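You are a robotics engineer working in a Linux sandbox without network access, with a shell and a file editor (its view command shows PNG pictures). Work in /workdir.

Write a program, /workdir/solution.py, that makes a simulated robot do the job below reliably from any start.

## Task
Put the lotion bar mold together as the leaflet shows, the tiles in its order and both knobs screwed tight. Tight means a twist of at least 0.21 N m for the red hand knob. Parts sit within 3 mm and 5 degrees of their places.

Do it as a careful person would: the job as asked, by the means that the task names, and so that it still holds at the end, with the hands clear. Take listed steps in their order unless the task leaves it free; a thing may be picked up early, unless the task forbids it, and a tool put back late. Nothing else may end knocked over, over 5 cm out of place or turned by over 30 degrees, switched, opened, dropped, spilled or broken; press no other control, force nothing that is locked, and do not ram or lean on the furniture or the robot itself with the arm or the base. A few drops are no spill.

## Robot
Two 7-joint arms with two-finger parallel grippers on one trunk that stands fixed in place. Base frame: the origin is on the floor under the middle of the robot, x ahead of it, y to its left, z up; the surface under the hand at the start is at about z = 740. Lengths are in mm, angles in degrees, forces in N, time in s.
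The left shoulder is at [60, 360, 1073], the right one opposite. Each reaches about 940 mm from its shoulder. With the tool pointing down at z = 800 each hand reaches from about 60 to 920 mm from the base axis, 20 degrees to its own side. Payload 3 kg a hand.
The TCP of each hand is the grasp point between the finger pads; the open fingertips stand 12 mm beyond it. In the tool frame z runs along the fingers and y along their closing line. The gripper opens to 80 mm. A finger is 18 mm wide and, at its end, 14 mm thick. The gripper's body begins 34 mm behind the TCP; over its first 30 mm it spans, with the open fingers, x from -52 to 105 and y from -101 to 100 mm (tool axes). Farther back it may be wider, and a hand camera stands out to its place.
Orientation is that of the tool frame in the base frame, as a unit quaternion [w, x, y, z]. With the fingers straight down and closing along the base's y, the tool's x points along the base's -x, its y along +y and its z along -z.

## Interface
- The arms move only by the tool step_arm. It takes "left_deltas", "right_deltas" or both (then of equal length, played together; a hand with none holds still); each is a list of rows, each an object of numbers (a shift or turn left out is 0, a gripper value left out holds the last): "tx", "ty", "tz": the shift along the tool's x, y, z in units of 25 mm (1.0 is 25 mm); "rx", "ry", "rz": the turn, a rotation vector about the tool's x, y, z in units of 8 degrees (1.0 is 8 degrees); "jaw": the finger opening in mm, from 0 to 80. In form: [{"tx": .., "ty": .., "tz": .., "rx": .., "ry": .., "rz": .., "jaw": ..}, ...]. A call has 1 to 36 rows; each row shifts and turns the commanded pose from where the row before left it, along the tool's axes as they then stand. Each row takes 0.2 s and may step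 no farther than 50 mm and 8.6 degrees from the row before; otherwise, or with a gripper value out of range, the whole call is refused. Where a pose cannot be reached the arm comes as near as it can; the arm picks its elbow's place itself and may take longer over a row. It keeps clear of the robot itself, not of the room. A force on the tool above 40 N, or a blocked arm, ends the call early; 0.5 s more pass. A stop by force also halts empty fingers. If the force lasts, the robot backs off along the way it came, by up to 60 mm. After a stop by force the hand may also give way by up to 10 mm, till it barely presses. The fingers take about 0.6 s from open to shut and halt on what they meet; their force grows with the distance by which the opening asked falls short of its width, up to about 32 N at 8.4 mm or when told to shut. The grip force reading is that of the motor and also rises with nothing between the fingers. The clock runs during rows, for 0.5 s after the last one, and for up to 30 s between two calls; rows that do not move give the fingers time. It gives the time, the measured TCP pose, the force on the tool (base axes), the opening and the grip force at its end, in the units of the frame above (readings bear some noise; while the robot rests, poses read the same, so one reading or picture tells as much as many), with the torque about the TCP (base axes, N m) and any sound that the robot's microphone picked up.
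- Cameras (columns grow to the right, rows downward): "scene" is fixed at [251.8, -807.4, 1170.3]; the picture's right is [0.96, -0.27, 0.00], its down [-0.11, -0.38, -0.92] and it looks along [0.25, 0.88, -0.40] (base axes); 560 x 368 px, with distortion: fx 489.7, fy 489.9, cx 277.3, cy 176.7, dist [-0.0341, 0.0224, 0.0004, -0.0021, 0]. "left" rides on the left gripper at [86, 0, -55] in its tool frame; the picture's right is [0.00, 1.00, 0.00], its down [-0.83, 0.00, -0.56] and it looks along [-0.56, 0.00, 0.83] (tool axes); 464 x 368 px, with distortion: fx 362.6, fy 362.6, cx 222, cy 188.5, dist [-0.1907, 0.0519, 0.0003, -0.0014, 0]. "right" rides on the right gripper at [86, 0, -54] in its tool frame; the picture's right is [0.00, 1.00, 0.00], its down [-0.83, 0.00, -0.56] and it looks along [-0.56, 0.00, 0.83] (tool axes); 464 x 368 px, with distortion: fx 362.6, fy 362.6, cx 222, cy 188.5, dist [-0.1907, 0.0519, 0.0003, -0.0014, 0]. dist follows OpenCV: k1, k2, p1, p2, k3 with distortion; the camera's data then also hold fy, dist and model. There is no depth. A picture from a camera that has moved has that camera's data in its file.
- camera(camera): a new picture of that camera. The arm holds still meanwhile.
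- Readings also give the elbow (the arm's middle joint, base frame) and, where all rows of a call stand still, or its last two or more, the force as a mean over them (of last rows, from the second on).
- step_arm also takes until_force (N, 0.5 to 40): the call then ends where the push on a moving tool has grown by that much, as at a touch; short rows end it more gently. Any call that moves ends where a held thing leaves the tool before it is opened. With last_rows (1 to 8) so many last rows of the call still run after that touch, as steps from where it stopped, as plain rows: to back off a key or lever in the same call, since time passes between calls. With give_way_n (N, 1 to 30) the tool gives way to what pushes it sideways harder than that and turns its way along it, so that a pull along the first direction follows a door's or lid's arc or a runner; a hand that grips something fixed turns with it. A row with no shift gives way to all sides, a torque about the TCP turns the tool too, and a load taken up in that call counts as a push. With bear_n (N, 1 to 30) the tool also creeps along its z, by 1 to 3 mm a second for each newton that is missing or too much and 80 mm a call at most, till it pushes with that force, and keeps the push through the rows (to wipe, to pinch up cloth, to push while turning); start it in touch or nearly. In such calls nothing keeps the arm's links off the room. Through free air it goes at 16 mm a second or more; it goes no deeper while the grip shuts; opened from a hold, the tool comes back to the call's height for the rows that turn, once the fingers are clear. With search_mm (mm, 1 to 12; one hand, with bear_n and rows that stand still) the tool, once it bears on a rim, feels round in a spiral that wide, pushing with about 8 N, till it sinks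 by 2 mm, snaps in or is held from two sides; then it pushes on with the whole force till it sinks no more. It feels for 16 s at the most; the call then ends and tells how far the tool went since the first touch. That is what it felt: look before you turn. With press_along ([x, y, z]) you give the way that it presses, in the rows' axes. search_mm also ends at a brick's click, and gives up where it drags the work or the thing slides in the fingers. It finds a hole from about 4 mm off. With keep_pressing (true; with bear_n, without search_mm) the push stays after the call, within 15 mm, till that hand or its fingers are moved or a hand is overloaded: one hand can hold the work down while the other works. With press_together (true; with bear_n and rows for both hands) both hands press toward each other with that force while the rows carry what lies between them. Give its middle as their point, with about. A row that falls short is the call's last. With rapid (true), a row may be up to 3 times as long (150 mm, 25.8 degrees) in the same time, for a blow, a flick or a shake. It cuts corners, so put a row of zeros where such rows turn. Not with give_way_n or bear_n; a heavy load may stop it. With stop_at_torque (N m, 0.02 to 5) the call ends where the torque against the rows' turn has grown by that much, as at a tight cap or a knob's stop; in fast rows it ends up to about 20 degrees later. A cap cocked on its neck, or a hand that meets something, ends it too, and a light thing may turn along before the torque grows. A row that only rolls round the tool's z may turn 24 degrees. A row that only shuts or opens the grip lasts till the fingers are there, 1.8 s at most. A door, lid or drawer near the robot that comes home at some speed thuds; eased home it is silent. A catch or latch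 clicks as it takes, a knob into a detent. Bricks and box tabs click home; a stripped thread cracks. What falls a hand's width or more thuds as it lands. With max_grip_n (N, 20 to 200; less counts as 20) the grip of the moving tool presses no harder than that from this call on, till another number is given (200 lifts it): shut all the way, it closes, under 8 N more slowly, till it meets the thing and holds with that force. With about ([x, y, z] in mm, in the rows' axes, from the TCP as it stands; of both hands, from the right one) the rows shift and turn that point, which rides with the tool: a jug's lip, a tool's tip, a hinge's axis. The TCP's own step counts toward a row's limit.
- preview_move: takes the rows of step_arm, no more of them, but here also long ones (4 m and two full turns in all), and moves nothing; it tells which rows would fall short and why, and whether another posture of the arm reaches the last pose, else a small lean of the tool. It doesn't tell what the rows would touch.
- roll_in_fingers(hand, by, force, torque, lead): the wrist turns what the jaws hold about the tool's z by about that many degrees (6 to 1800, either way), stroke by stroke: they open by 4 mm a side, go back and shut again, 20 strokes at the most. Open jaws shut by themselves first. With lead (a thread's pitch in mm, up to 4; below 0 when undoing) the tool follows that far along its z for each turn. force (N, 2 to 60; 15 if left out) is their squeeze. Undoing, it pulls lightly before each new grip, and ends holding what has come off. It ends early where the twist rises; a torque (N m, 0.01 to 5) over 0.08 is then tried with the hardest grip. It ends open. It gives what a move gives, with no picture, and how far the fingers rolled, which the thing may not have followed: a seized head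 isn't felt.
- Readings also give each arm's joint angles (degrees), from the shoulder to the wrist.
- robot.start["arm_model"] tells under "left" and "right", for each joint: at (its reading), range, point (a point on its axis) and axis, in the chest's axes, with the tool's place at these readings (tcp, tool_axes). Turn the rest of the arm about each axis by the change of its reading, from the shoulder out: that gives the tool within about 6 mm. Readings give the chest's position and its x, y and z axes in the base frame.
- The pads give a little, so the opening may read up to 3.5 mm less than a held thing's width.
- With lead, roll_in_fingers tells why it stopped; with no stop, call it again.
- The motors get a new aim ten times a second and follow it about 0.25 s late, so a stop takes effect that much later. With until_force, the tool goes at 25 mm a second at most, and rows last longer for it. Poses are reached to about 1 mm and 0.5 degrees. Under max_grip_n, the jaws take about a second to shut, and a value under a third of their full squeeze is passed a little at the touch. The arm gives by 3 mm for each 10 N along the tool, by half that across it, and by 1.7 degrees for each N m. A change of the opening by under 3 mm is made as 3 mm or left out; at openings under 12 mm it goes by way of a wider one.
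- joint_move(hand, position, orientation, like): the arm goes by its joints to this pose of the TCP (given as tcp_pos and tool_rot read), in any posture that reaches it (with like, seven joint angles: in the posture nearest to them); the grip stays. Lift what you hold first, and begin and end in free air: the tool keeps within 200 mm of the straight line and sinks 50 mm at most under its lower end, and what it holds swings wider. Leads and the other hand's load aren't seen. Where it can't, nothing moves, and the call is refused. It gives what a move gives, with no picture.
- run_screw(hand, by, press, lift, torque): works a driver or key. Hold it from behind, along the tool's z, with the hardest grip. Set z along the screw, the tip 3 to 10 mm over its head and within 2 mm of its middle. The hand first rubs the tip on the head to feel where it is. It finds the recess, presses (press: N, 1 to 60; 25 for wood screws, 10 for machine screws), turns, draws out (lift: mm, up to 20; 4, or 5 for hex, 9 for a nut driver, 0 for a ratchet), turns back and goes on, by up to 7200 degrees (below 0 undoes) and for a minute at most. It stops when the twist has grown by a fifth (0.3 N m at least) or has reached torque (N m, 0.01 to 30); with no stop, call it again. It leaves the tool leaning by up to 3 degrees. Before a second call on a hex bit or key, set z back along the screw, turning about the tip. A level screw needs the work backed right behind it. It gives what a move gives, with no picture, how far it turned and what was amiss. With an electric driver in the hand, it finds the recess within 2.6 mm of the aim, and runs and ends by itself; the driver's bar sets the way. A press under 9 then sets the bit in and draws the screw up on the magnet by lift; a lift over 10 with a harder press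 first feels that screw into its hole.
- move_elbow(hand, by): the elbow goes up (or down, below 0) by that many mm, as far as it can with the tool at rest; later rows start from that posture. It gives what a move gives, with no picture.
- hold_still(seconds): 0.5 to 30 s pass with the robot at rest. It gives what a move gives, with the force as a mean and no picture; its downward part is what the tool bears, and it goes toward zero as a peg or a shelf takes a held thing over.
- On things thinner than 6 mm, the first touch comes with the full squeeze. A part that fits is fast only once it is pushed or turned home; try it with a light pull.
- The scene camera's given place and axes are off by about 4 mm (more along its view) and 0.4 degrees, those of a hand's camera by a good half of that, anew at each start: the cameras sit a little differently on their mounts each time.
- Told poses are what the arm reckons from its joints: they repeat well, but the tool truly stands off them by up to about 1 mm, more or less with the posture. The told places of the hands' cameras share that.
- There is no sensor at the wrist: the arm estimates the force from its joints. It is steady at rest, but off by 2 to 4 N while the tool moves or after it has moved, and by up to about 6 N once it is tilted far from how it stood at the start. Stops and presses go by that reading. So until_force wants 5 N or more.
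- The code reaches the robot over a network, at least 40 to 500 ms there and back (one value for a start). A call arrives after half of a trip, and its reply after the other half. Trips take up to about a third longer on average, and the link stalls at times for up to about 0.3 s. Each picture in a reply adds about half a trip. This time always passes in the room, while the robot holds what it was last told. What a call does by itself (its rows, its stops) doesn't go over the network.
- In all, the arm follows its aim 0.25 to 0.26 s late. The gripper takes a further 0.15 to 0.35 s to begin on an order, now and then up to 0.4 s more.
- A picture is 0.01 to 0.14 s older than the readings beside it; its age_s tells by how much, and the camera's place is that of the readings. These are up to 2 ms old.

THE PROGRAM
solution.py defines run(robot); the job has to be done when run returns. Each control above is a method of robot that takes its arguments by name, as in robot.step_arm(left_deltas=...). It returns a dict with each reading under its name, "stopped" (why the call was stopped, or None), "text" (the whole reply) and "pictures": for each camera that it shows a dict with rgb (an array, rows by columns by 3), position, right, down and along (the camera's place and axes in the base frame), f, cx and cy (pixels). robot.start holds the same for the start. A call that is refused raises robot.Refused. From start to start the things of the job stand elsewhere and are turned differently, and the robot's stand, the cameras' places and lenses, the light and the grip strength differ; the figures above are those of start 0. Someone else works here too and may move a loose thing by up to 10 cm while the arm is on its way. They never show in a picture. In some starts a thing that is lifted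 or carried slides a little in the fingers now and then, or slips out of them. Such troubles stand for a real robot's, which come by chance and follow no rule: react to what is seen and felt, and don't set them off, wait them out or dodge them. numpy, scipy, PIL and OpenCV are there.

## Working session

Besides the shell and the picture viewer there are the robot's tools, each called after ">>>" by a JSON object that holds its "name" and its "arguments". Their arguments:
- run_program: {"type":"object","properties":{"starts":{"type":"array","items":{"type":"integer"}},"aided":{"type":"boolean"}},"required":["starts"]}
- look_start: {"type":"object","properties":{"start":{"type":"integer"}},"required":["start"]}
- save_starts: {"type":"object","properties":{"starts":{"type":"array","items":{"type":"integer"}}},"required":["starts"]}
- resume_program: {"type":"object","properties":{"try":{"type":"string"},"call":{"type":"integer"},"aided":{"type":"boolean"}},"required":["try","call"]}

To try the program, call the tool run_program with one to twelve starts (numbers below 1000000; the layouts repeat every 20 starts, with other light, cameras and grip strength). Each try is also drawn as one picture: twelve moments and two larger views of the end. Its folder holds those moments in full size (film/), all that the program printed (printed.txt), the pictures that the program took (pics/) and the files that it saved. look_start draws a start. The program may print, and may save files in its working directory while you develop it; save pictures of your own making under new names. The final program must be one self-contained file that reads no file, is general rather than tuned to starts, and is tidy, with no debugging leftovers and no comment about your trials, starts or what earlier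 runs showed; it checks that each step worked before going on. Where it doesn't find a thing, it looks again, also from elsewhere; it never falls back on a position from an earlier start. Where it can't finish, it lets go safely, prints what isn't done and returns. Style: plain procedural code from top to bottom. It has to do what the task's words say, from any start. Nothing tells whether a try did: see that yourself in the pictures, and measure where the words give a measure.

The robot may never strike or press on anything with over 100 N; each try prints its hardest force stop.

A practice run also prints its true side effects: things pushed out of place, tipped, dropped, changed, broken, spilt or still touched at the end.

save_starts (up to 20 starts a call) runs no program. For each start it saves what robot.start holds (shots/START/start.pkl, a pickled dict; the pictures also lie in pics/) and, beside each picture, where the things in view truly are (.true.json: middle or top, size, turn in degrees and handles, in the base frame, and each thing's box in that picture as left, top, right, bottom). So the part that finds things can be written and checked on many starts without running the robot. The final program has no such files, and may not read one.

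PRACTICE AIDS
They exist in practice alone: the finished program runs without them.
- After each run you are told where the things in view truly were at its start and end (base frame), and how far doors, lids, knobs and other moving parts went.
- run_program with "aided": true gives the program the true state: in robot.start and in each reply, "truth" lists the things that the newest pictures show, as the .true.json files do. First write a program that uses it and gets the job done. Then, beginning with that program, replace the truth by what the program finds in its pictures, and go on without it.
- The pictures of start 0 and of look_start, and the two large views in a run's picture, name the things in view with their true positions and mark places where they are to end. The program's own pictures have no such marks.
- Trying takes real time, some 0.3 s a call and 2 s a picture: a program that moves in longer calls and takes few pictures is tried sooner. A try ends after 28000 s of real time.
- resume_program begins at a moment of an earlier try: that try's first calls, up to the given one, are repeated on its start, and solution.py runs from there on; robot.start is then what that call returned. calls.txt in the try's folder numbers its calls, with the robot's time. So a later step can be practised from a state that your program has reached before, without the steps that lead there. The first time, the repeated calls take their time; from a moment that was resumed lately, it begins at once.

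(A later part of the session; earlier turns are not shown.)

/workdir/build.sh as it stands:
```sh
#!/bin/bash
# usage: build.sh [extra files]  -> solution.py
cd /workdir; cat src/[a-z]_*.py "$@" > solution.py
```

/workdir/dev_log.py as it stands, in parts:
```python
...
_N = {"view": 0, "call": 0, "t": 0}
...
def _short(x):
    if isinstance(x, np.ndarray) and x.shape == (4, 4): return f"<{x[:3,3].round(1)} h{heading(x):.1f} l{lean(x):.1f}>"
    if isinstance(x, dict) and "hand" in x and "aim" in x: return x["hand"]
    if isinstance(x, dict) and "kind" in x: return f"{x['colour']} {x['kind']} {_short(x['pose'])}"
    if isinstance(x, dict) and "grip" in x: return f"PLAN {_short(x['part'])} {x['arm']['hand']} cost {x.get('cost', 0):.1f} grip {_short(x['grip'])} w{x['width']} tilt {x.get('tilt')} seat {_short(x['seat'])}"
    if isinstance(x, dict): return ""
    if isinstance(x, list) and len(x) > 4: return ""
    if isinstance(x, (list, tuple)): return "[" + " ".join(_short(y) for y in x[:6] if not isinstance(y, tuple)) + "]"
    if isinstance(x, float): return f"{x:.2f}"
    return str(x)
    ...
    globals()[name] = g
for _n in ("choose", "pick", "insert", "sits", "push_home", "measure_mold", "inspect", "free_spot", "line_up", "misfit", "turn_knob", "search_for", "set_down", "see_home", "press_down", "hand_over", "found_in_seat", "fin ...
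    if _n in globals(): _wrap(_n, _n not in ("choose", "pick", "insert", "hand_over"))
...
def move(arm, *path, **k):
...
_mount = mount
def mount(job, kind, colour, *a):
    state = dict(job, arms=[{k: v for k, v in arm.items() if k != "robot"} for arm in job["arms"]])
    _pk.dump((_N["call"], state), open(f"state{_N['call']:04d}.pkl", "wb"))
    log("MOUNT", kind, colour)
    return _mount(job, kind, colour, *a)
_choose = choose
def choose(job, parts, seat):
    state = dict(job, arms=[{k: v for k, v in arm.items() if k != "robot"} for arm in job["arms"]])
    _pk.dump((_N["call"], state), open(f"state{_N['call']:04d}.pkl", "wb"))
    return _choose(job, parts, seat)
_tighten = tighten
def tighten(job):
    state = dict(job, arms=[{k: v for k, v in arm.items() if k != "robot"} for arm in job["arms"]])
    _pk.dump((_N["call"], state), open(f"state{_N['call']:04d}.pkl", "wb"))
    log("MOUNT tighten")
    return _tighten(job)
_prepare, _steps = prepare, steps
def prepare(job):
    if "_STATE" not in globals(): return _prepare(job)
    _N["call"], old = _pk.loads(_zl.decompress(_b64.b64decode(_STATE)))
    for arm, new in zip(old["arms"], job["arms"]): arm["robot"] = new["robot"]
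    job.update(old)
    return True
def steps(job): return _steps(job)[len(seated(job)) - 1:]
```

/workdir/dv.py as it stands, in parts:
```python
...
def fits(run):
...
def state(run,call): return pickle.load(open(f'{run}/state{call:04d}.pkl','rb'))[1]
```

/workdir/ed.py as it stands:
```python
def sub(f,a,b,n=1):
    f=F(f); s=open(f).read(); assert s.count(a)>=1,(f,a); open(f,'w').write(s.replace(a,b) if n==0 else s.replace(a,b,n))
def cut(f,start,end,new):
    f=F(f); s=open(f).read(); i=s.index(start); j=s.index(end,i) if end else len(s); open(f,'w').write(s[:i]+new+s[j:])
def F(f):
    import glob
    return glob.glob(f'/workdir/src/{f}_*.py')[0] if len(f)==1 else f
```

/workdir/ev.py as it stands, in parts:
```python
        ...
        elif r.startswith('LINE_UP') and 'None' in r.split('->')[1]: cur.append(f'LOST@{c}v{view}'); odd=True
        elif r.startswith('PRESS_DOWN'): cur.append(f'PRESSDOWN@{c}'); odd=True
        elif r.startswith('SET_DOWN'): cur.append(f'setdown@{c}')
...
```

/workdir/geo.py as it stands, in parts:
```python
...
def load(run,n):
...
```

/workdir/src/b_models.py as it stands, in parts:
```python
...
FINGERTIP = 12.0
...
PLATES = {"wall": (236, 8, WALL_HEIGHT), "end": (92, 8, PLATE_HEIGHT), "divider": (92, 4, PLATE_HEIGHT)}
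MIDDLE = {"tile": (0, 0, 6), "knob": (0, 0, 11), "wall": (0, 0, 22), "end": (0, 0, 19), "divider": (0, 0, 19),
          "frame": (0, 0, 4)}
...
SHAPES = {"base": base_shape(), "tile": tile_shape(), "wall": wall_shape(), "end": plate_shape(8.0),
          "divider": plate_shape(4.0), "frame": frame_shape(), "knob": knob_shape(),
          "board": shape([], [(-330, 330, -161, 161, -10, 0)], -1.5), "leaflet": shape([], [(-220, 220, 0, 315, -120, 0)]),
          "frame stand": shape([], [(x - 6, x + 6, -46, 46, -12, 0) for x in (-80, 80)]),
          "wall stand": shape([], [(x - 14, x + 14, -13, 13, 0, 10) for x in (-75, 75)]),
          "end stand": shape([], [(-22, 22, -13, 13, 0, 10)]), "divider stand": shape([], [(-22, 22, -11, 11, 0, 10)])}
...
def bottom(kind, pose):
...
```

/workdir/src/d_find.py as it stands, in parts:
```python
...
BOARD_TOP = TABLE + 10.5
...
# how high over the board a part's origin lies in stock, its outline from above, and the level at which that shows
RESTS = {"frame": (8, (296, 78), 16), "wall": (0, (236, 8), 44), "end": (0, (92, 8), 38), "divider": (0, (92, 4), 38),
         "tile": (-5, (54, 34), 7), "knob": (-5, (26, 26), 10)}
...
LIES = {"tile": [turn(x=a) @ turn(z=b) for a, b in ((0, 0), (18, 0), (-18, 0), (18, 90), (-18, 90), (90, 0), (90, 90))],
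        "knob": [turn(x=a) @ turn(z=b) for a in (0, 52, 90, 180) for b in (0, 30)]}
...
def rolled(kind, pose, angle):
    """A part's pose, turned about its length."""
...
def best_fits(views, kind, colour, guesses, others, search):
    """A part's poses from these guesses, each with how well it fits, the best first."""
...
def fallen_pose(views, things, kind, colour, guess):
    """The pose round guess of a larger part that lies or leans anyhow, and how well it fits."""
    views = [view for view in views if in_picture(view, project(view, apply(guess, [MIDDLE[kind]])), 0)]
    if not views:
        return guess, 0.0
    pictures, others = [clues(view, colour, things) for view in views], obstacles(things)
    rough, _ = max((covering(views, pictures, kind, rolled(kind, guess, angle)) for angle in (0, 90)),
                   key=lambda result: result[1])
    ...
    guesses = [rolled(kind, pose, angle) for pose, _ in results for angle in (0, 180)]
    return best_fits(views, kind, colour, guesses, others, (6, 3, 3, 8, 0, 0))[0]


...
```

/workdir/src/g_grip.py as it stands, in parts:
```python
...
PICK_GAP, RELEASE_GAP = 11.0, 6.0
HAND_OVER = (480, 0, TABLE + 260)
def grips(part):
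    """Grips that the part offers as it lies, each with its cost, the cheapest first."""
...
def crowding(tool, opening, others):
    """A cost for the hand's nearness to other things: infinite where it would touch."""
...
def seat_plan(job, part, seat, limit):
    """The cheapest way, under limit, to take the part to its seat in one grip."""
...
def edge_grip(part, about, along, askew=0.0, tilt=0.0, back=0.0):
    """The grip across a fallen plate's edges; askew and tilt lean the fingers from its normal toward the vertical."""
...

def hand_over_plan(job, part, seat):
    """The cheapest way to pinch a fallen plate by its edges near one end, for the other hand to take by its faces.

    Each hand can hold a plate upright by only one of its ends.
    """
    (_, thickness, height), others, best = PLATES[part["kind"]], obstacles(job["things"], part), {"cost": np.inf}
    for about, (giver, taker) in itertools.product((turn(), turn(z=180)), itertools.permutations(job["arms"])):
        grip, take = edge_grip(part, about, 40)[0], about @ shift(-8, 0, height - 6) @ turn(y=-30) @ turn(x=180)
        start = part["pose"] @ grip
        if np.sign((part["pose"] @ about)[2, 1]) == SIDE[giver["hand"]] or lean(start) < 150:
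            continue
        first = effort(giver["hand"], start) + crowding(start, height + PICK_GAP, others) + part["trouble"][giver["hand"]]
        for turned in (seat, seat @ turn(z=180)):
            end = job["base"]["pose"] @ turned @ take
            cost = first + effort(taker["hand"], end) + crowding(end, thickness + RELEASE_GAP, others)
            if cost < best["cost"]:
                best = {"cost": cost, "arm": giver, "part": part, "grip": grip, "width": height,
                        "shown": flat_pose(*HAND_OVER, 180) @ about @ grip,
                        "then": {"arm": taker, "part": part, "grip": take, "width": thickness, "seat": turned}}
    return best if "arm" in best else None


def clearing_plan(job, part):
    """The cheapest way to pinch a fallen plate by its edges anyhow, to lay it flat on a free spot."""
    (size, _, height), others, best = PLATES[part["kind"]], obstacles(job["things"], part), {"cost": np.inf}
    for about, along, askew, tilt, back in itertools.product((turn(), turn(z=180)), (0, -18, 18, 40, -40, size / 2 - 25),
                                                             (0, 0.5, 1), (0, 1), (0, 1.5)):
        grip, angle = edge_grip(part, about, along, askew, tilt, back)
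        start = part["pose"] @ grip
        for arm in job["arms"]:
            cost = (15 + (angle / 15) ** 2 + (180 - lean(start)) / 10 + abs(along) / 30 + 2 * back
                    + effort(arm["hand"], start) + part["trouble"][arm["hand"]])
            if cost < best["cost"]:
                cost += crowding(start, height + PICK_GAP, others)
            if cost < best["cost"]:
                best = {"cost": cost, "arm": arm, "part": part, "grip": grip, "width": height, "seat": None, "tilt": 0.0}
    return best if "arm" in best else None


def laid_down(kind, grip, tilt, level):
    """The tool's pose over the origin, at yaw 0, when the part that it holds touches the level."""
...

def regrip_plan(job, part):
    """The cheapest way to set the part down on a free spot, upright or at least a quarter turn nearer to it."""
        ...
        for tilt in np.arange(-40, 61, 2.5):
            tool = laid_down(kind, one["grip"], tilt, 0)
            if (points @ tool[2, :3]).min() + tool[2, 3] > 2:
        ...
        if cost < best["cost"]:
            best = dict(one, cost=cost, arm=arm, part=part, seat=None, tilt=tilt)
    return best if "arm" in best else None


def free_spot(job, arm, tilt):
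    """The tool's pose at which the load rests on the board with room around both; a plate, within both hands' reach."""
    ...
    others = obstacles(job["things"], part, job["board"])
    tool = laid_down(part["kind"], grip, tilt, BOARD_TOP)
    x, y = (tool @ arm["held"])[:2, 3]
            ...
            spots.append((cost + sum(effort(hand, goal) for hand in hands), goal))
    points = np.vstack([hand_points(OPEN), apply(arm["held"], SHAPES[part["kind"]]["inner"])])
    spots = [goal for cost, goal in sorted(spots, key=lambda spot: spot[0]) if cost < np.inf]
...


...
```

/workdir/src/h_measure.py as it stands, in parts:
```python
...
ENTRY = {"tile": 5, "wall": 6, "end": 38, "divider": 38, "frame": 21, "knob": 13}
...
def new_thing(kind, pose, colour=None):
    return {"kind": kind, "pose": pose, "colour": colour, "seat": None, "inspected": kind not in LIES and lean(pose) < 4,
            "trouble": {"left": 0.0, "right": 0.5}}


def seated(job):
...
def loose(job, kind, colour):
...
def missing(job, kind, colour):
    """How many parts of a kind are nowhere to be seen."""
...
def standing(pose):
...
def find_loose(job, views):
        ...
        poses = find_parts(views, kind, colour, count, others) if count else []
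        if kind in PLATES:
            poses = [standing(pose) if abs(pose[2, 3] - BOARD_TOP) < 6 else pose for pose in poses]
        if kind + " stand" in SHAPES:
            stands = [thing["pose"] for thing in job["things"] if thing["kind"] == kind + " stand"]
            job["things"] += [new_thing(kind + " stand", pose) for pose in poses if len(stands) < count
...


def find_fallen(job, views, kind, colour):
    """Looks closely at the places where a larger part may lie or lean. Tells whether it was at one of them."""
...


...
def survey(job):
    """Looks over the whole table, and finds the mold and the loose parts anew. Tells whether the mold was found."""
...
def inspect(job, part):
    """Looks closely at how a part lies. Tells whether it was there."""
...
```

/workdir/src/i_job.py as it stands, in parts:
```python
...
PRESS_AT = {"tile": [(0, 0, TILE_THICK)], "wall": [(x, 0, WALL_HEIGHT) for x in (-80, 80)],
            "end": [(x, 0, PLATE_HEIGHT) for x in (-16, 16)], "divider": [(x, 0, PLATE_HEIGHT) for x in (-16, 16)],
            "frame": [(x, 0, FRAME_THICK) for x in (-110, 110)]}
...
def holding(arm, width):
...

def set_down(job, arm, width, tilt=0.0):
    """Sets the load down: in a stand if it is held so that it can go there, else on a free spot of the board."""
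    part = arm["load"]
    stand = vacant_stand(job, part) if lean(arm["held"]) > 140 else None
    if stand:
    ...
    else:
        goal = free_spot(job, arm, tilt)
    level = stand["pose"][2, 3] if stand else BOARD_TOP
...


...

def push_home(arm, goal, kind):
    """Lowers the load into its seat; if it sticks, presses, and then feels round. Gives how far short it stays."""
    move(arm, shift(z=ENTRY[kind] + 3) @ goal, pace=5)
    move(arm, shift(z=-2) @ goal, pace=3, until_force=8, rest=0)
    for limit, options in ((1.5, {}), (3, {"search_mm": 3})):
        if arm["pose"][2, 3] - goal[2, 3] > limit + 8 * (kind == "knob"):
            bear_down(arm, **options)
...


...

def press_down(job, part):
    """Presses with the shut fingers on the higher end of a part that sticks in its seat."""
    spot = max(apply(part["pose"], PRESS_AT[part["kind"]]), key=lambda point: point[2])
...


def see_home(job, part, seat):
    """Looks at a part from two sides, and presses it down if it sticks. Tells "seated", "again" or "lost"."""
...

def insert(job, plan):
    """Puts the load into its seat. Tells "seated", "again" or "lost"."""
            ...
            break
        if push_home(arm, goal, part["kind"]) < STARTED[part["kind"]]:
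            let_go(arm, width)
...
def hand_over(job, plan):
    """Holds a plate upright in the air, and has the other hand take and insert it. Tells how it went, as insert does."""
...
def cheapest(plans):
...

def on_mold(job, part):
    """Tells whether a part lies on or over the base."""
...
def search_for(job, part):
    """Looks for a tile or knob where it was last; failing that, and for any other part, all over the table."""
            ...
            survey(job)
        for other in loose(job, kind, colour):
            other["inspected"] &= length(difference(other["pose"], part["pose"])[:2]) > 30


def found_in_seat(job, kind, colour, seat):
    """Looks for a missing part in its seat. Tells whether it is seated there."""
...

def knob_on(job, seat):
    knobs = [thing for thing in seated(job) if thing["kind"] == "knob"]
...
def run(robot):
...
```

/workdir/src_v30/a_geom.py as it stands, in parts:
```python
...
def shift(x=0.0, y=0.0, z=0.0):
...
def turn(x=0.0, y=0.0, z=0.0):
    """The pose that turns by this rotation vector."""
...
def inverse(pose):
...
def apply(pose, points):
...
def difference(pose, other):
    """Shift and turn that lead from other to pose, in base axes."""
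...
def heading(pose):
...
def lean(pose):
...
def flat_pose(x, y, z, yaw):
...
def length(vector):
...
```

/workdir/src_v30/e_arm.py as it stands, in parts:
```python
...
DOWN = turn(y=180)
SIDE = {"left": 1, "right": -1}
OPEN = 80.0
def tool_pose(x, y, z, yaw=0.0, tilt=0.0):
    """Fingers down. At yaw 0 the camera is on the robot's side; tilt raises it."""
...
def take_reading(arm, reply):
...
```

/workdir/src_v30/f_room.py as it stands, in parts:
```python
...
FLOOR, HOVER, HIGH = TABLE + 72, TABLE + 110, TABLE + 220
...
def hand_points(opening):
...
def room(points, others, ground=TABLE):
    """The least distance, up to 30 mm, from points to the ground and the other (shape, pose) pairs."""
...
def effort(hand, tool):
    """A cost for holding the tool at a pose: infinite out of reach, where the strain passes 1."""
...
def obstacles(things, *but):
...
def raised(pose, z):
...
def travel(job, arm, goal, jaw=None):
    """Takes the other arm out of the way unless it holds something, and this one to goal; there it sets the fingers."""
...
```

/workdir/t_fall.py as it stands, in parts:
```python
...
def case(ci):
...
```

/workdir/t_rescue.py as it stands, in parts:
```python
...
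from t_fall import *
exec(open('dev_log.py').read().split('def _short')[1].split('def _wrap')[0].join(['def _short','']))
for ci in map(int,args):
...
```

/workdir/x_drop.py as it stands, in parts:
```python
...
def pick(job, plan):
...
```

View /workdir/tmp/a.png

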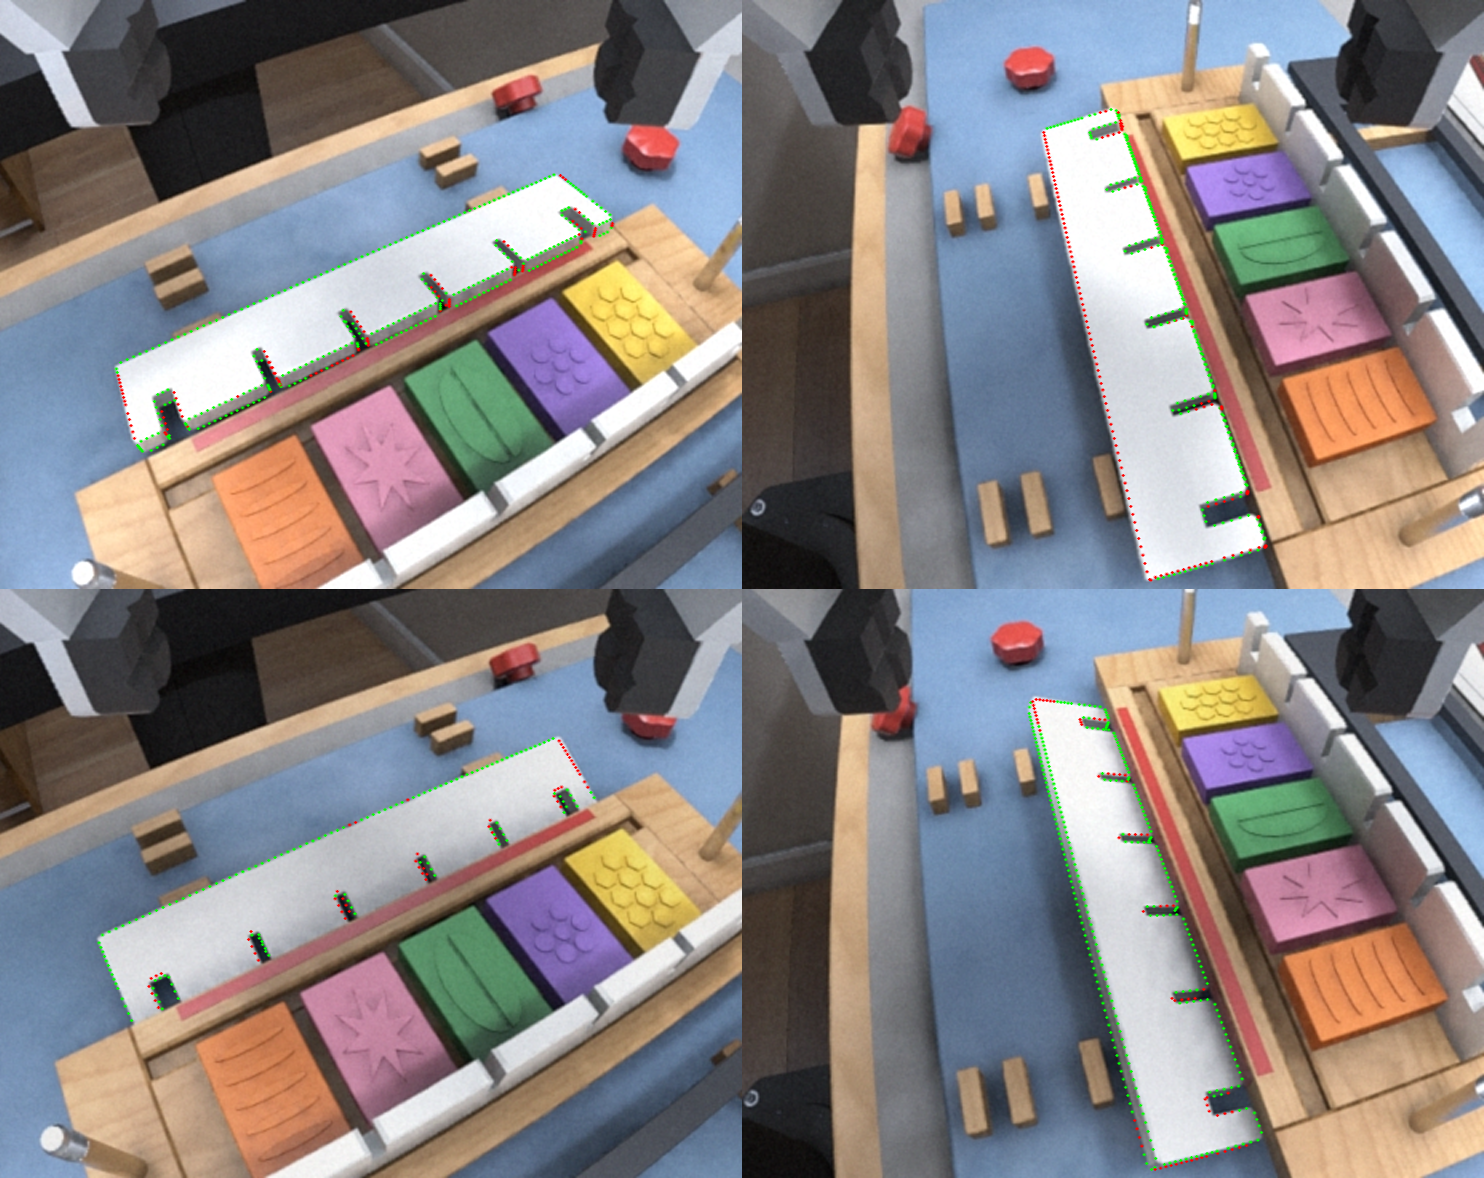

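```bash
cd /workdir && cat > t_why.py <<'E'
from dv import *
def culprit(tool,opening,things):
    pts=apply(shift(z=2)@tool,hand_points(opening))
    return min([(round(room(pts,obstacles([t]),0),1),t['kind'],t['pose'][:3,3].round().tolist()) for t in things])
job=state('runs/031_start1014',463); part=loose(job,'frame','dark')[0]; print(part['pose'][:3,3],job['base']['pose'][:3,3])
part['pose']=flat_pose(678.3,113.7,763.1,83.2); rest=[t for t in job['things'] if t is not part]
seen=set()
for g in grips(part)[:60]:
    s=part['pose']@g['grip']; k=(tuple(s[:3,3].round()),round(lean(s)))
    if lean(s)>170: print(round(g['cost'],1),k,round(heading(s)),[round(effort(h,s),1) for h in SIDE],culprit(s,23,rest))
job=state('runs/031_start1009',441); rest=[t for t in job['things'] if not(t['kind']=='divider' and t['seat'] is None)]
F=[f for f in fits('runs/031_start1009') if f[0]==[142,143]]; A=max(F,key=lambda f:f[3][1])[3][0]
F=[f for f in fits('runs/031_start1009') if f[0]==[144,145]]; B=max(F,key=lambda f:f[3][1])[3][0]
pickle.dump((A,B),open('tmp/AB.pkl','wb'))
for P,Q in ((A,B),(B,A)):
    part=new_thing('divider',P,'pale'); print(apply(P,MIDDLE['divider']),lean(P),P[2,:3]); 
    for along in (0,-18,18,-40,40):
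        out=[]
        for about,askew,tilt in itertools.product((turn(),turn(z=180)),(0,1),(0,1)):
            s=P@edge_grip(part,about,along*about[0,0],askew,tilt,1.5)[0]
            out.append((culprit(s,49,rest+[new_thing('divider',Q,'pale')])[:2],round(min(effort(h,s) for h in SIDE),1)))
        print(along,sorted(out)[-3:])
E
python t_why.py 2>&1 | sed 's/np.float64//g' | cut -c1-200 | head -50
```

```text
[686.13 114.17 762.89] [572.21 113.56 750.5 ]
1.2 (((707.0), (74.0), (777.0)), 180) -97 [inf, (2.7)] ((-11.6), 'leaflet', [754.0, 139.0, 740.0])
1.2 (((715.0), (146.0), (777.0)), 180) 83 [(0.4), inf] ((-18.9), 'leaflet', [754.0, 139.0, 740.0])
1.2 (((641.0), (82.0), (777.0)), 180) -97 [inf, (0.1)] ((-4.0), 'wall', [604.0, 114.0, 764.0])
1.2 (((650.0), (153.0), (777.0)), 180) 83 [(0.4), inf] ((-1.6), 'wall', [604.0, 114.0, 764.0])
2.8 (((707.0), (74.0), (778.0)), 180) -97 [inf, (2.7)] ((-10.9), 'leaflet', [754.0, 139.0, 740.0])
2.8 (((715.0), (146.0), (778.0)), 180) 83 [(0.4), inf] ((-18.2), 'leaflet', [754.0, 139.0, 740.0])
2.8 (((641.0), (82.0), (778.0)), 180) -97 [inf, (0.1)] ((-4.0), 'wall', [604.0, 114.0, 764.0])
2.8 (((650.0), (153.0), (778.0)), 180) 83 [(0.4), inf] ((-0.2), 'base', [572.0, 114.0, 750.0])
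3.3 (((707.0), (72.0), (778.0)), 172) -97 [inf, (1.4)] ((-9.1), 'leaflet', [754.0, 139.0, 740.0])
3.3 (((716.0), (147.0), (778.0)), 172) 83 [(0.5), inf] ((-20.5), 'leaflet', [754.0, 139.0, 740.0])
3.3 (((641.0), (80.0), (778.0)), 172) -97 [inf, (0.1)] ((-3.8), 'wall', [604.0, 114.0, 764.0])
3.3 (((650.0), (155.0), (778.0)), 172) 83 [(0.5), inf] ((-2.0), 'divider', [574.0, 173.0, 770.0])
4.4 (((707.0), (75.0), (778.0)), 172) -97 [(3.9), inf] ((-12.9), 'leaflet', [754.0, 139.0, 740.0])
4.4 (((715.0), (144.0), (778.0)), 172) 83 [(0.3), inf] ((-16.2), 'leaflet', [754.0, 139.0, 740.0])
4.4 (((641.0), (83.0), (778.0)), 172) -97 [(3.8), (0.7)] ((-4.0), 'wall', [604.0, 114.0, 764.0])
4.4 (((650.0), (152.0), (778.0)), 172) 83 [(0.2), inf] ((-1.5), 'wall', [604.0, 114.0, 764.0])
4.4 (((707.0), (74.0), (780.0)), 180) -97 [inf, (2.7)] ((-10.1), 'leaflet', [754.0, 139.0, 740.0])
4.4 (((715.0), (146.0), (780.0)), 180) 83 [(0.4), inf] ((-17.4), 'leaflet', [754.0, 139.0, 740.0])
4.4 (((641.0), (82.0), (780.0)), 180) -97 [inf, (0.1)] ((-4.0), 'wall', [604.0, 114.0, 764.0])
4.4 (((650.0), (153.0), (780.0)), 180) 83 [(0.4), inf] ((-0.2), 'base', [572.0, 114.0, 750.0])
5.0 (((707.0), (72.0), (780.0)), 172) -97 [inf, (1.4)] ((-8.3), 'leaflet', [754.0, 139.0, 740.0])
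5.0 (((716.0), (147.0), (780.0)), 172) 83 [(0.5), inf] ((-19.8), 'leaflet', [754.0, 139.0, 740.0])
5.0 (((641.0), (80.0), (780.0)), 172) -97 [inf, (0.1)] ((-3.8), 'wall', [604.0, 114.0, 764.0])
5.0 (((650.0), (155.0), (780.0)), 172) 83 [(0.5), inf] ((-1.9), 'divider', [574.0, 173.0, 770.0])
6.0 (((707.0), (75.0), (780.0)), 172) -97 [(3.9), inf] ((-12.2), 'leaflet', [754.0, 139.0, 740.0])
6.0 (((715.0), (144.0), (780.0)), 172) 83 [(0.3), inf] ((-15.4), 'leaflet', [754.0, 139.0, 740.0])
6.0 (((641.0), (83.0), (780.0)), 172) -97 [(3.8), (0.7)] ((-4.0), 'wall', [604.0, 114.0, 764.0])
6.0 (((650.0), (152.0), (780.0)), 172) 83 [(0.2), inf] ((-0.2), 'base', [572.0, 114.0, 750.0])
[ 510.38 -156.6   766.83] 104.81499091918486 [ 0.18  0.95 -0.26]
0 [(((-2.0), 'divider'), (1.2)), (((-2.0), 'divider'), (1.5)), (((-2.0), 'divider'), (1.9))]
-18 [(((-2.0), 'divider'), (2.3)), (((-1.8), 'divider'), (0.2)), (((-1.8), 'divider'), (1.7))]
18 [(((-2.0), 'divider'), (1.2)), (((-1.9), 'divider'), (1.0)), (((-1.9), 'divider'), (1.6))]
-40 [(((-2.6), 'divider stand'), (2.1)), (((-2.2), 'divider stand'), (0.4)), (((-2.2), 'divider stand'), (2.1))]
40 [(((-1.8), 'base'), (0.8)), (((-1.8), 'base'), (1.1)), (((-1.8), 'base'), (1.3))]
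[ 530.99 -216.7   762.74] 56.42006199848271 [0.   0.83 0.55]
0 [(((-3.9), 'divider stand'), (0.3)), (((-3.9), 'divider stand'), (1.3)), (((-3.9), 'divider stand'), (1.3))]
-18 [(((-3.9), 'divider stand'), (1.5)), (((-3.8), 'divider stand'), (0.4)), (((-3.8), 'divider stand'), (1.5))]
18 [(((0.1), 'divider'), (0.3)), (((0.1), 'divider'), (1.1)), (((0.1), 'divider'), (1.1))]
-40 [(((-3.8), 'divider stand'), (0.4)), (((-3.8), 'divider stand'), (2.7)), (((-3.8), 'divider stand'), (2.8))]
40 [(((-1.9), 'divider'), (0.3)), (((-1.9), 'divider'), (0.9)), (((-1.9), 'divider'), (0.9))]
```

```bash
cd /workdir && python - <<'E'
from ed import *
# ---- finer last fit
sub('d','''    return best_fits(views, kind, colour, guesses, others, (6, 3, 3, 8, 0, 0))[0]
''','''    pose, _ = best_fits(views, kind, colour, guesses, others, (6, 3, 3, 8, 0, 0))[0]
    guesses = [rolled(kind, pose, angle) for angle in (0, -8, 8)]
    return best_fits(views, kind, colour, guesses, others, (1.5, 3, 3, 4, 1, 1))[0]
''')
# ---- planning
cut('g','def hand_over_plan','def regrip_plan','''def hand_over_plan(job, part, seat):
    """The cheapest way to pinch a fallen plate by its edges near one end, for the other hand to take by its faces.

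    Each hand can hold a plate upright by only one of its ends.
    """
    (_, thickness, height), others, best = PLATES[part["kind"]], obstacles(job["things"], part), {"cost": np.inf}
    for about, (giver, taker), back in itertools.product((turn(), turn(z=180)), itertools.permutations(job["arms"]), (0, -3)):
        grip, take = edge_grip(part, about, 40, back=back)[0], about @ shift(-8, 0, height - 6) @ turn(y=-30) @ turn(x=180)
        start = part["pose"] @ grip
        if np.sign((part["pose"] @ about)[2, 1]) == SIDE[giver["hand"]] or lean(start) < 150:
            continue
        first = back + effort(giver["hand"], start) + crowding(start, height + PICK_GAP, others) + part["trouble"][giver["hand"]]
        for turned in (seat, seat @ turn(z=180)):
            end = job["base"]["pose"] @ turned @ take
            cost = first + effort(taker["hand"], end) + crowding(end, thickness + RELEASE_GAP, others)
            if cost < best["cost"]:
                best = {"cost": cost, "arm": giver, "part": part, "grip": grip, "width": height,
                        "shown": flat_pose(*HAND_OVER, 180) @ about @ grip,
                        "then": {"arm": taker, "part": part, "grip": take, "width": thickness, "seat": turned}}
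    return best if "arm" in best else None


def clearing_plan(job, part):
    """The cheapest way to pinch a fallen plate anyhow and set it down clear; one that is upside down is left to topple."""
    (size, _, height), others, best = PLATES[part["kind"]], obstacles(job["things"], part), {"cost": np.inf}
    choices = [dict(one, attitude=turn(x=22 * (lean(one["grip"]) < 140))) for one in grips(part)[:150]]
    for about, along, askew, tilt, back in itertools.product((turn(), turn(z=180)), (0, -18, 18, 40, -40, size / 2 - 25),
                                                             (0, 0.5, 1), (0, 1), (-3, 0, 1.5)):
        grip, angle = edge_grip(part, about, along, askew, tilt, back)
        cost = 3 + back + (angle / 15) ** 2 + (180 - lean(part["pose"] @ grip)) / 10 + abs(along) / 30
        choices += [{"cost": cost, "grip": grip, "width": height, "attitude": turn()}] * (angle < 70)
    for one, arm in itertools.product(choices, job["arms"]):
        start = part["pose"] @ one["grip"]
        cost = 15 + one["cost"] + effort(arm["hand"], start) + part["trouble"][arm["hand"]]
        if cost < best["cost"]:
            cost += crowding(start, one["width"] + PICK_GAP, others)
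        if cost < best["cost"]:
            best = dict(one, cost=cost, arm=arm, part=part, seat=None)
    return best if "arm" in best else None


def pressing(job, part, spot, way=(0, 0, 0)):
    """The least cost, and the arm and tool pose, for putting the shut fingers on a spot of a part and moving that way."""
    others = obstacles(job["things"], part)
    tools = [tool_pose(*spot + (0, 0, FINGERTIP), heading(part["pose"]) + yaw) for yaw in range(0, 360, 45)]
    return min(((sum(effort(arm["hand"], pose) + crowding(pose, 0, others) for pose in (tool, shift(*way) @ tool)), arm, tool)
                for arm, tool in itertools.product(job["arms"], tools)), key=lambda option: option[0])


def drag_plan(job, part, seat):
    """The shortest free way to drag a larger part to where it can be gripped, or else the longest."""
    kind, others, best = part["kind"], obstacles(job["things"], part, job["board"]), None
    points = apply(part["pose"], SHAPES[kind]["inner"])
    depth = min(room(points, others, 0), 1.5)
    for far, angle in itertools.product((15, 30, 45, 70), range(0, 360, 45)):
        way = far * turn(z=heading(part["pose"]) + angle)[:3, 0]
        on_board = np.abs(apply(inverse(job["board"]["pose"]), points.mean(0) + way)[:2]) < (320, 150)
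        if not on_board.all() or any(room(points + way * k / 4, others, 0) < depth - 1.5 for k in range(1, 5)):
            continue
        middle = points[np.linalg.norm(points - points.mean(0) - way / far, axis=1).argmin()]
        top = points[np.linalg.norm((points - middle)[:, :2], axis=1) < 12, 2].max() + 1.5
        cost, arm, tool = pressing(job, part, np.r_[middle[:2], top], way)
        if cost < np.inf:
            best, there = {"arm": arm, "part": part, "tool": tool, "way": way}, dict(part, pose=shift(*way) @ part["pose"])
            after = dict(job, things=[there if thing is part else thing for thing in job["things"]])
            if clearing_plan(after, there) if kind in PLATES else seat_plan(after, there, seat, 6):
                break
    return best


def laid_down(kind, grip, attitude, level):
    """The tool's pose over the origin, turned by attitude from straight down, when the part that it holds touches the level."""
    return shift(z=level - bottom(kind, attitude @ DOWN @ inverse(grip))) @ attitude @ DOWN


''')
sub('g','tool = laid_down(kind, one["grip"], tilt, 0)','tool = laid_down(kind, one["grip"], turn(y=tilt), 0)')
sub('g','seat=None, tilt=tilt)','seat=None, attitude=turn(y=tilt))')
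sub('g','def free_spot(job, arm, tilt):','def free_spot(job, arm, attitude):')
sub('g','tool = laid_down(part["kind"], grip, tilt, BOARD_TOP)','tool = laid_down(part["kind"], grip, attitude, BOARD_TOP)')
sub('g','points = np.vstack([hand_points(OPEN), apply(','points = np.vstack([hand_points(min(arm["opening"] + 25, OPEN)), apply(')
# ---- job
sub('i','def set_down(job, arm, width, tilt=0.0):','def set_down(job, arm, width, attitude=np.eye(4)):')
sub('i','if lean(arm["held"]) > 140 else None','if lean(arm["held"]) > 140 and width < 20 else None')
sub('i','goal = free_spot(job, arm, tilt)','goal = free_spot(job, arm, attitude)')
sub('i','''def push_home(arm, goal, kind):
    """Lowers the load into its seat; if it sticks, presses, and then feels round. Gives how far short it stays."""
''','''def push_home(arm, goal, width):
    """Lowers the load into its seat; if it sticks, presses, and then feels round. Gives how far short it stays."""
    kind = arm["load"]["kind"]
''')
sub('i','''        if arm["pose"][2, 3] - goal[2, 3] > limit + 8 * (kind == "knob"):''','''        if arm["pose"][2, 3] - goal[2, 3] > limit + 8 * (kind == "knob") and holding(arm, width):''')
sub('i','push_home(arm, goal, part["kind"])','push_home(arm, goal, width)')
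cut('i','def press_down','def see_home','''def press(job, arm, tool, depth, force, way=None):
    """Sets the shut fingers on what lies at tool or up to depth under it; with a way, they drag it along."""
    if travel(job, arm, raised(shift(z=20) @ tool, HOVER), jaw=0):
        move(arm, shift(z=8) @ tool, pace=10)
        move(arm, shift(z=-depth) @ tool, pace=3, until_force=force, rest=0)
        if way is not None:
            move(arm, shift(z=-2.5) @ arm["pose"], pace=2)
            move(arm, shift(*way) @ arm["aim"], pace=4, until_force=15)
        move(arm, shift(z=30) @ arm["pose"], pace=12)


''')
sub('i','''        press_down(job, part)
''','''        _, arm, tool = pressing(job, part, max(apply(part["pose"], PRESS_AT[part["kind"]]), key=lambda point: point[2]))
        press(job, arm, tool, ENTRY[part["kind"]] + 5, 20)
''')
cut('i','def choose','def on_mold','''def choose(job, parts, seat):
    """The best plan for one of the parts: straight to the seat, else by way of a free spot or of the other hand."""
    best, fallen = None, [part for part in parts if part["kind"] in PLATES and lean(part["pose"]) > 8]
    for part in sorted(parts, key=lambda part: length(difference(part["pose"], job["base"]["pose"] @ seat)[:2])):
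        best = seat_plan(job, part, seat, best["cost"] - 1 if best else 25) or best
    if best is None or best["cost"] > 9:
        other = cheapest(regrip_plan(job, part) for part in parts if part["kind"] in LIES)
        best = other if other and (best is None or other["cost"] + 6 < best["cost"]) else best
    return best or cheapest([hand_over_plan(job, part, seat) for part in fallen] + [clearing_plan(job, part) for part in fallen])


''')
sub('i','''        for other in loose(job, kind, colour):
            other["inspected"] &= length(difference(other["pose"], part["pose"])[:2]) > 30
''','''        for other in loose(job, kind, colour):
            other["inspected"] &= length(difference(other["pose"], part["pose"])[:2]) > 25
''')
cut('i','def mount','def knob_on','''def carry(job, plan):
    """Takes the load where the plan says. Tells "seated", "again" or "lost"."""
    if "then" in plan:
        return hand_over(job, plan)
    if plan["seat"] is not None:
        return insert(job, plan)
    set_down(job, plan["arm"], plan["width"], plan["attitude"])
    return "lost"


def mount(job, kind, colour, seat):
    """Gets a part of this kind into the seat, first of all one that lies on the mold. Tells whether it did."""
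    misses = 0
    for attempt in range(15):
        if attempt and missing(job, kind, colour) and found_in_seat(job, kind, colour, seat):
            return True
        parts = [part for part in loose(job, kind, colour) if part["inspected"] or inspect(job, part)]
        parts = [part for part in parts if on_mold(job, part)] * (attempt < 8) or parts
        plan = choose(job, parts, seat)
        if parts and kind not in LIES and (plan is None or misses > 2):
            plan, misses = drag_plan(job, parts[attempt % len(parts)], seat) or plan, 0
        if plan is None:
            survey(job)
            continue
        if "way" in plan:
            press(job, plan["arm"], plan["tool"], 12, 8, plan["way"])
            outcome = "lost"
        else:
            outcome = pick(job, plan)
            misses = 0 if outcome == "held" else misses + 1
        if outcome == "held":
            outcome = carry(job, plan)
        if outcome == "seated":
            return True
        if outcome != "again":
            search_for(job, plan["part"])
    return False


''')
# ---- parts are trusted only in their stands
sub('h','''    return {"kind": kind, "pose": pose, "colour": colour, "seat": None, "inspected": kind not in LIES and lean(pose) < 4,
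            "trouble": {"left": 0.0, "right": 0.5}}''','''    return {"kind": kind, "pose": pose, "colour": colour, "seat": None, "inspected": False, "trouble": {"left": 0.0, "right": 0.5}}''')
cut('h','        if kind + " stand" in SHAPES:','def find_fallen','''        for pose in poses:
            stands = [length(difference(pose, thing["pose"])[:3]) for thing in job["things"] if thing["kind"] == kind + " stand"]
            if kind not in LIES and len(seated(job)) == 1 and len(stands) < count and min(stands, default=99) > 25:
                job["things"].append(new_thing(kind + " stand", pose))
                stands.append(0)
            job["things"].append(dict(new_thing(kind, pose, colour), inspected=min(stands, default=99) < 4))


''')
sub('dev_log.py','"press_down", ','"press", "drag_plan", ')
sub('dev_log.py',''' tilt {x.get('tilt')} seat {_short(x['seat'])}"''',''' tilt {None if 'attitude' not in x else round(lean(x['attitude']))} seat {_short(x.get('seat'))}"
    if isinstance(x, dict) and "way" in x: return f"DRAG {_short(x['part'])} {x['arm']['hand']} {_short(x['tool'])} {x['way']}"''')
sub('ev.py',"elif r.startswith('PRESS_DOWN'): cur.append(f'PRESSDOWN@{c}'); odd=True","elif r.startswith('PRESS '): cur.append(f'DRAG@{c}' if '12 8' in r else f'PRESSDOWN@{c}'); odd=True")
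E
cat > t_drag.py <<'E'
from dv import *
exec(open('dev_log.py').read().split('def _short')[1].split('def _wrap')[0].join(['def _short','']))
def show(job,part,seat):
    t=time.time(); p=choose(job,[part],seat); print(_short(p),round(time.time()-t,1)); print('  ',_short(drag_plan(job,part,seat)),round(time.time()-t,1))
job=state('runs/031_start1014',463); part=loose(job,'frame','dark')[0]; part['pose']=flat_pose(678.3,113.7,763.1,83.2); show(job,part,steps(job)[len(seated(job))-1][3])
job=state('runs/031_start1009',441); ps=loose(job,'divider','pale')
for p,q in zip(ps,pickle.load(open('tmp/AB.pkl','rb'))): p['pose']=q
for p in ps: show(job,p,steps(job)[len(seated(job))-1][3])
job=state('runs/031_start1015',313); part=loose(job,'wall','pale')[0]; part['pose']=flat_pose(468.5,-11.7,771.2,90)@turn(x=110.5); show(job,part,steps(job)[len(seated(job))-1][3])
job=state('runs/031_start1010',304); part=loose(job,'end','teal')[0]; show(job,part,steps(job)[len(seated(job))-1][3]); part['pose']=flat_pose(448.5,-240.5,788.5,82)@turn(x=180); show(job,part,steps(job)[len(seated(job))-1][3])
E
python t_drag.py
```

```text
None 0.2
   DRAG dark frame <[678.3 113.7 763.1] h83.2 l0.0> left <[706.3 108.2 783.1] h173.2 l180.0> [  9.28 -11.79   0.  ] 1.0Traceback (most recent call last):
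  File "/workdir/t_drag.py", line 8, in <module>
    for p in ps: show(job,p,steps(job)[len(seated(job))-1][3])
                 ~~~~^^^^^^^^^^^^^^^^^^^^^^^^^^^^^^^^^^^^^^^^^
  File "/workdir/t_drag.py", line 4, in show
    t=time.time(); p=choose(job,[part],seat); print(_short(p),round(time.time()-t,1)); print('  ',_short(drag_plan(job,part,seat)),round(time.time()-t,1))
                     ~~~~~~^^^^^^^^^^^^^^^^^
  File "/workdir/src/i_job.py", line 206, in choose
    return best or cheapest([hand_over_plan(job, part, seat) for part in fallen] + [clearing_plan(job, part) for part in fallen])
                                                                                    ~~~~~~~~~~~~~^^^^^^^^^^^
  File "/workdir/src/g_grip.py", line 107, in clearing_plan
    choices += [{"cost": cost, "grip": grip, "width": height, "attitude": turn()}] * (angle < 70)
               ~~~~~~~~~~~~~~~~~~~~~~~~~~~~~~~~~~~~~~~~~~~~~~~~~~~~~~~~~~~~~~~~~~~~^~~~~~~~~~~~~~
TypeError: can't multiply sequence by non-int of type 'numpy.bool'
```

```bash
cd /workdir && python - <<'E'
from ed import *
sub('g','''        choices += [{"cost": cost, "grip": grip, "width": height, "attitude": turn()}] * (angle < 70)
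''','''        if angle < 70:
            choices.append({"cost": cost, "grip": grip, "width": height, "attitude": turn()})
''')
sub('d','"frame": (8, (296, 78), 16)','"frame": (11.7, (296, 78), 18)')
sub('h','''        if kind in PLATES:
            poses = [standing(pose) if abs(pose[2, 3] - BOARD_TOP) < 6 else pose for pose in poses]
        for pose in poses:
''','''        for pose in poses:
            if kind not in LIES and abs(pose[2, 3] - BOARD_TOP - RESTS[kind][0]) < 6:
                pose = shift(z=RESTS[kind][0]) @ standing(pose)
''')
sub('i','''        parts = [part for part in parts if on_mold(job, part)] * (attempt < 8) or parts
''','''        parts = [part for part in parts if on_mold(job, part) and attempt < 8] or parts
''')
E
python t_drag.py; grep -h "FOUND" runs/030_*/log.txt | grep -o "dark frame [^;]*" | awk '{print $NF}' | sort | uniq -c
```

```text
None 0.2
   DRAG dark frame <[678.3 113.7 763.1] h83.2 l0.0> left <[706.3 108.2 783.1] h173.2 l180.0> [  9.28 -11.79   0.  ] 1.0
None 1.8
   DRAG pale divider <[ 499.9 -141.5  771.7] h32.2 l104.8> left <[ 509.  -158.2  783.7] h77.2 l180.0> [-25.38 -15.99   0.  ] 7.4
None 1.0
   DRAG pale divider <[ 515.2 -217.2  752.2] h92.0 l56.4> right <[ 531.2 -218.7  784.4] h-133.0 l180.0> [  0.51 -14.99   0.  ] 2.0
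None 1.1
   DRAG pale wall <[468.5 -11.7 771.2] h90.0 l110.5> right <[487.4 -13.9 783.8] h-90.0 l180.0> [ -0. -70.   0.] 12.0
PLAN teal end <[ 464.1 -243.7  772.6] h82.0 l119.2> right cost 24.5 grip <[18.   0.4 19.2] h179.9 l60.8> w38.0 tilt 0 seat None 0.5
   DRAG teal end <[ 464.1 -243.7  772.6] h82.0 l119.2> right <[ 447.5 -239.4  785.6] h-98.0 l180.0> [ 2.08 14.85  0.  ] 1.1
PLAN teal end <[ 448.5 -240.5  788.5] h82.0 l180.0> right cost 15.2 grip <[-0.   0.   9.2] h180.0 l0.0> w8 tilt 22 seat None 0.2
   DRAG teal end <[ 448.5 -240.5  788.5] h82.0 l180.0> right <[ 448.8 -238.5  800. ] h-98.0 l180.0> [ 2.09 14.85  0.  ] 0.5
      1 759]
      1 760]
      2 761]
     20 762]
      5 763]
```

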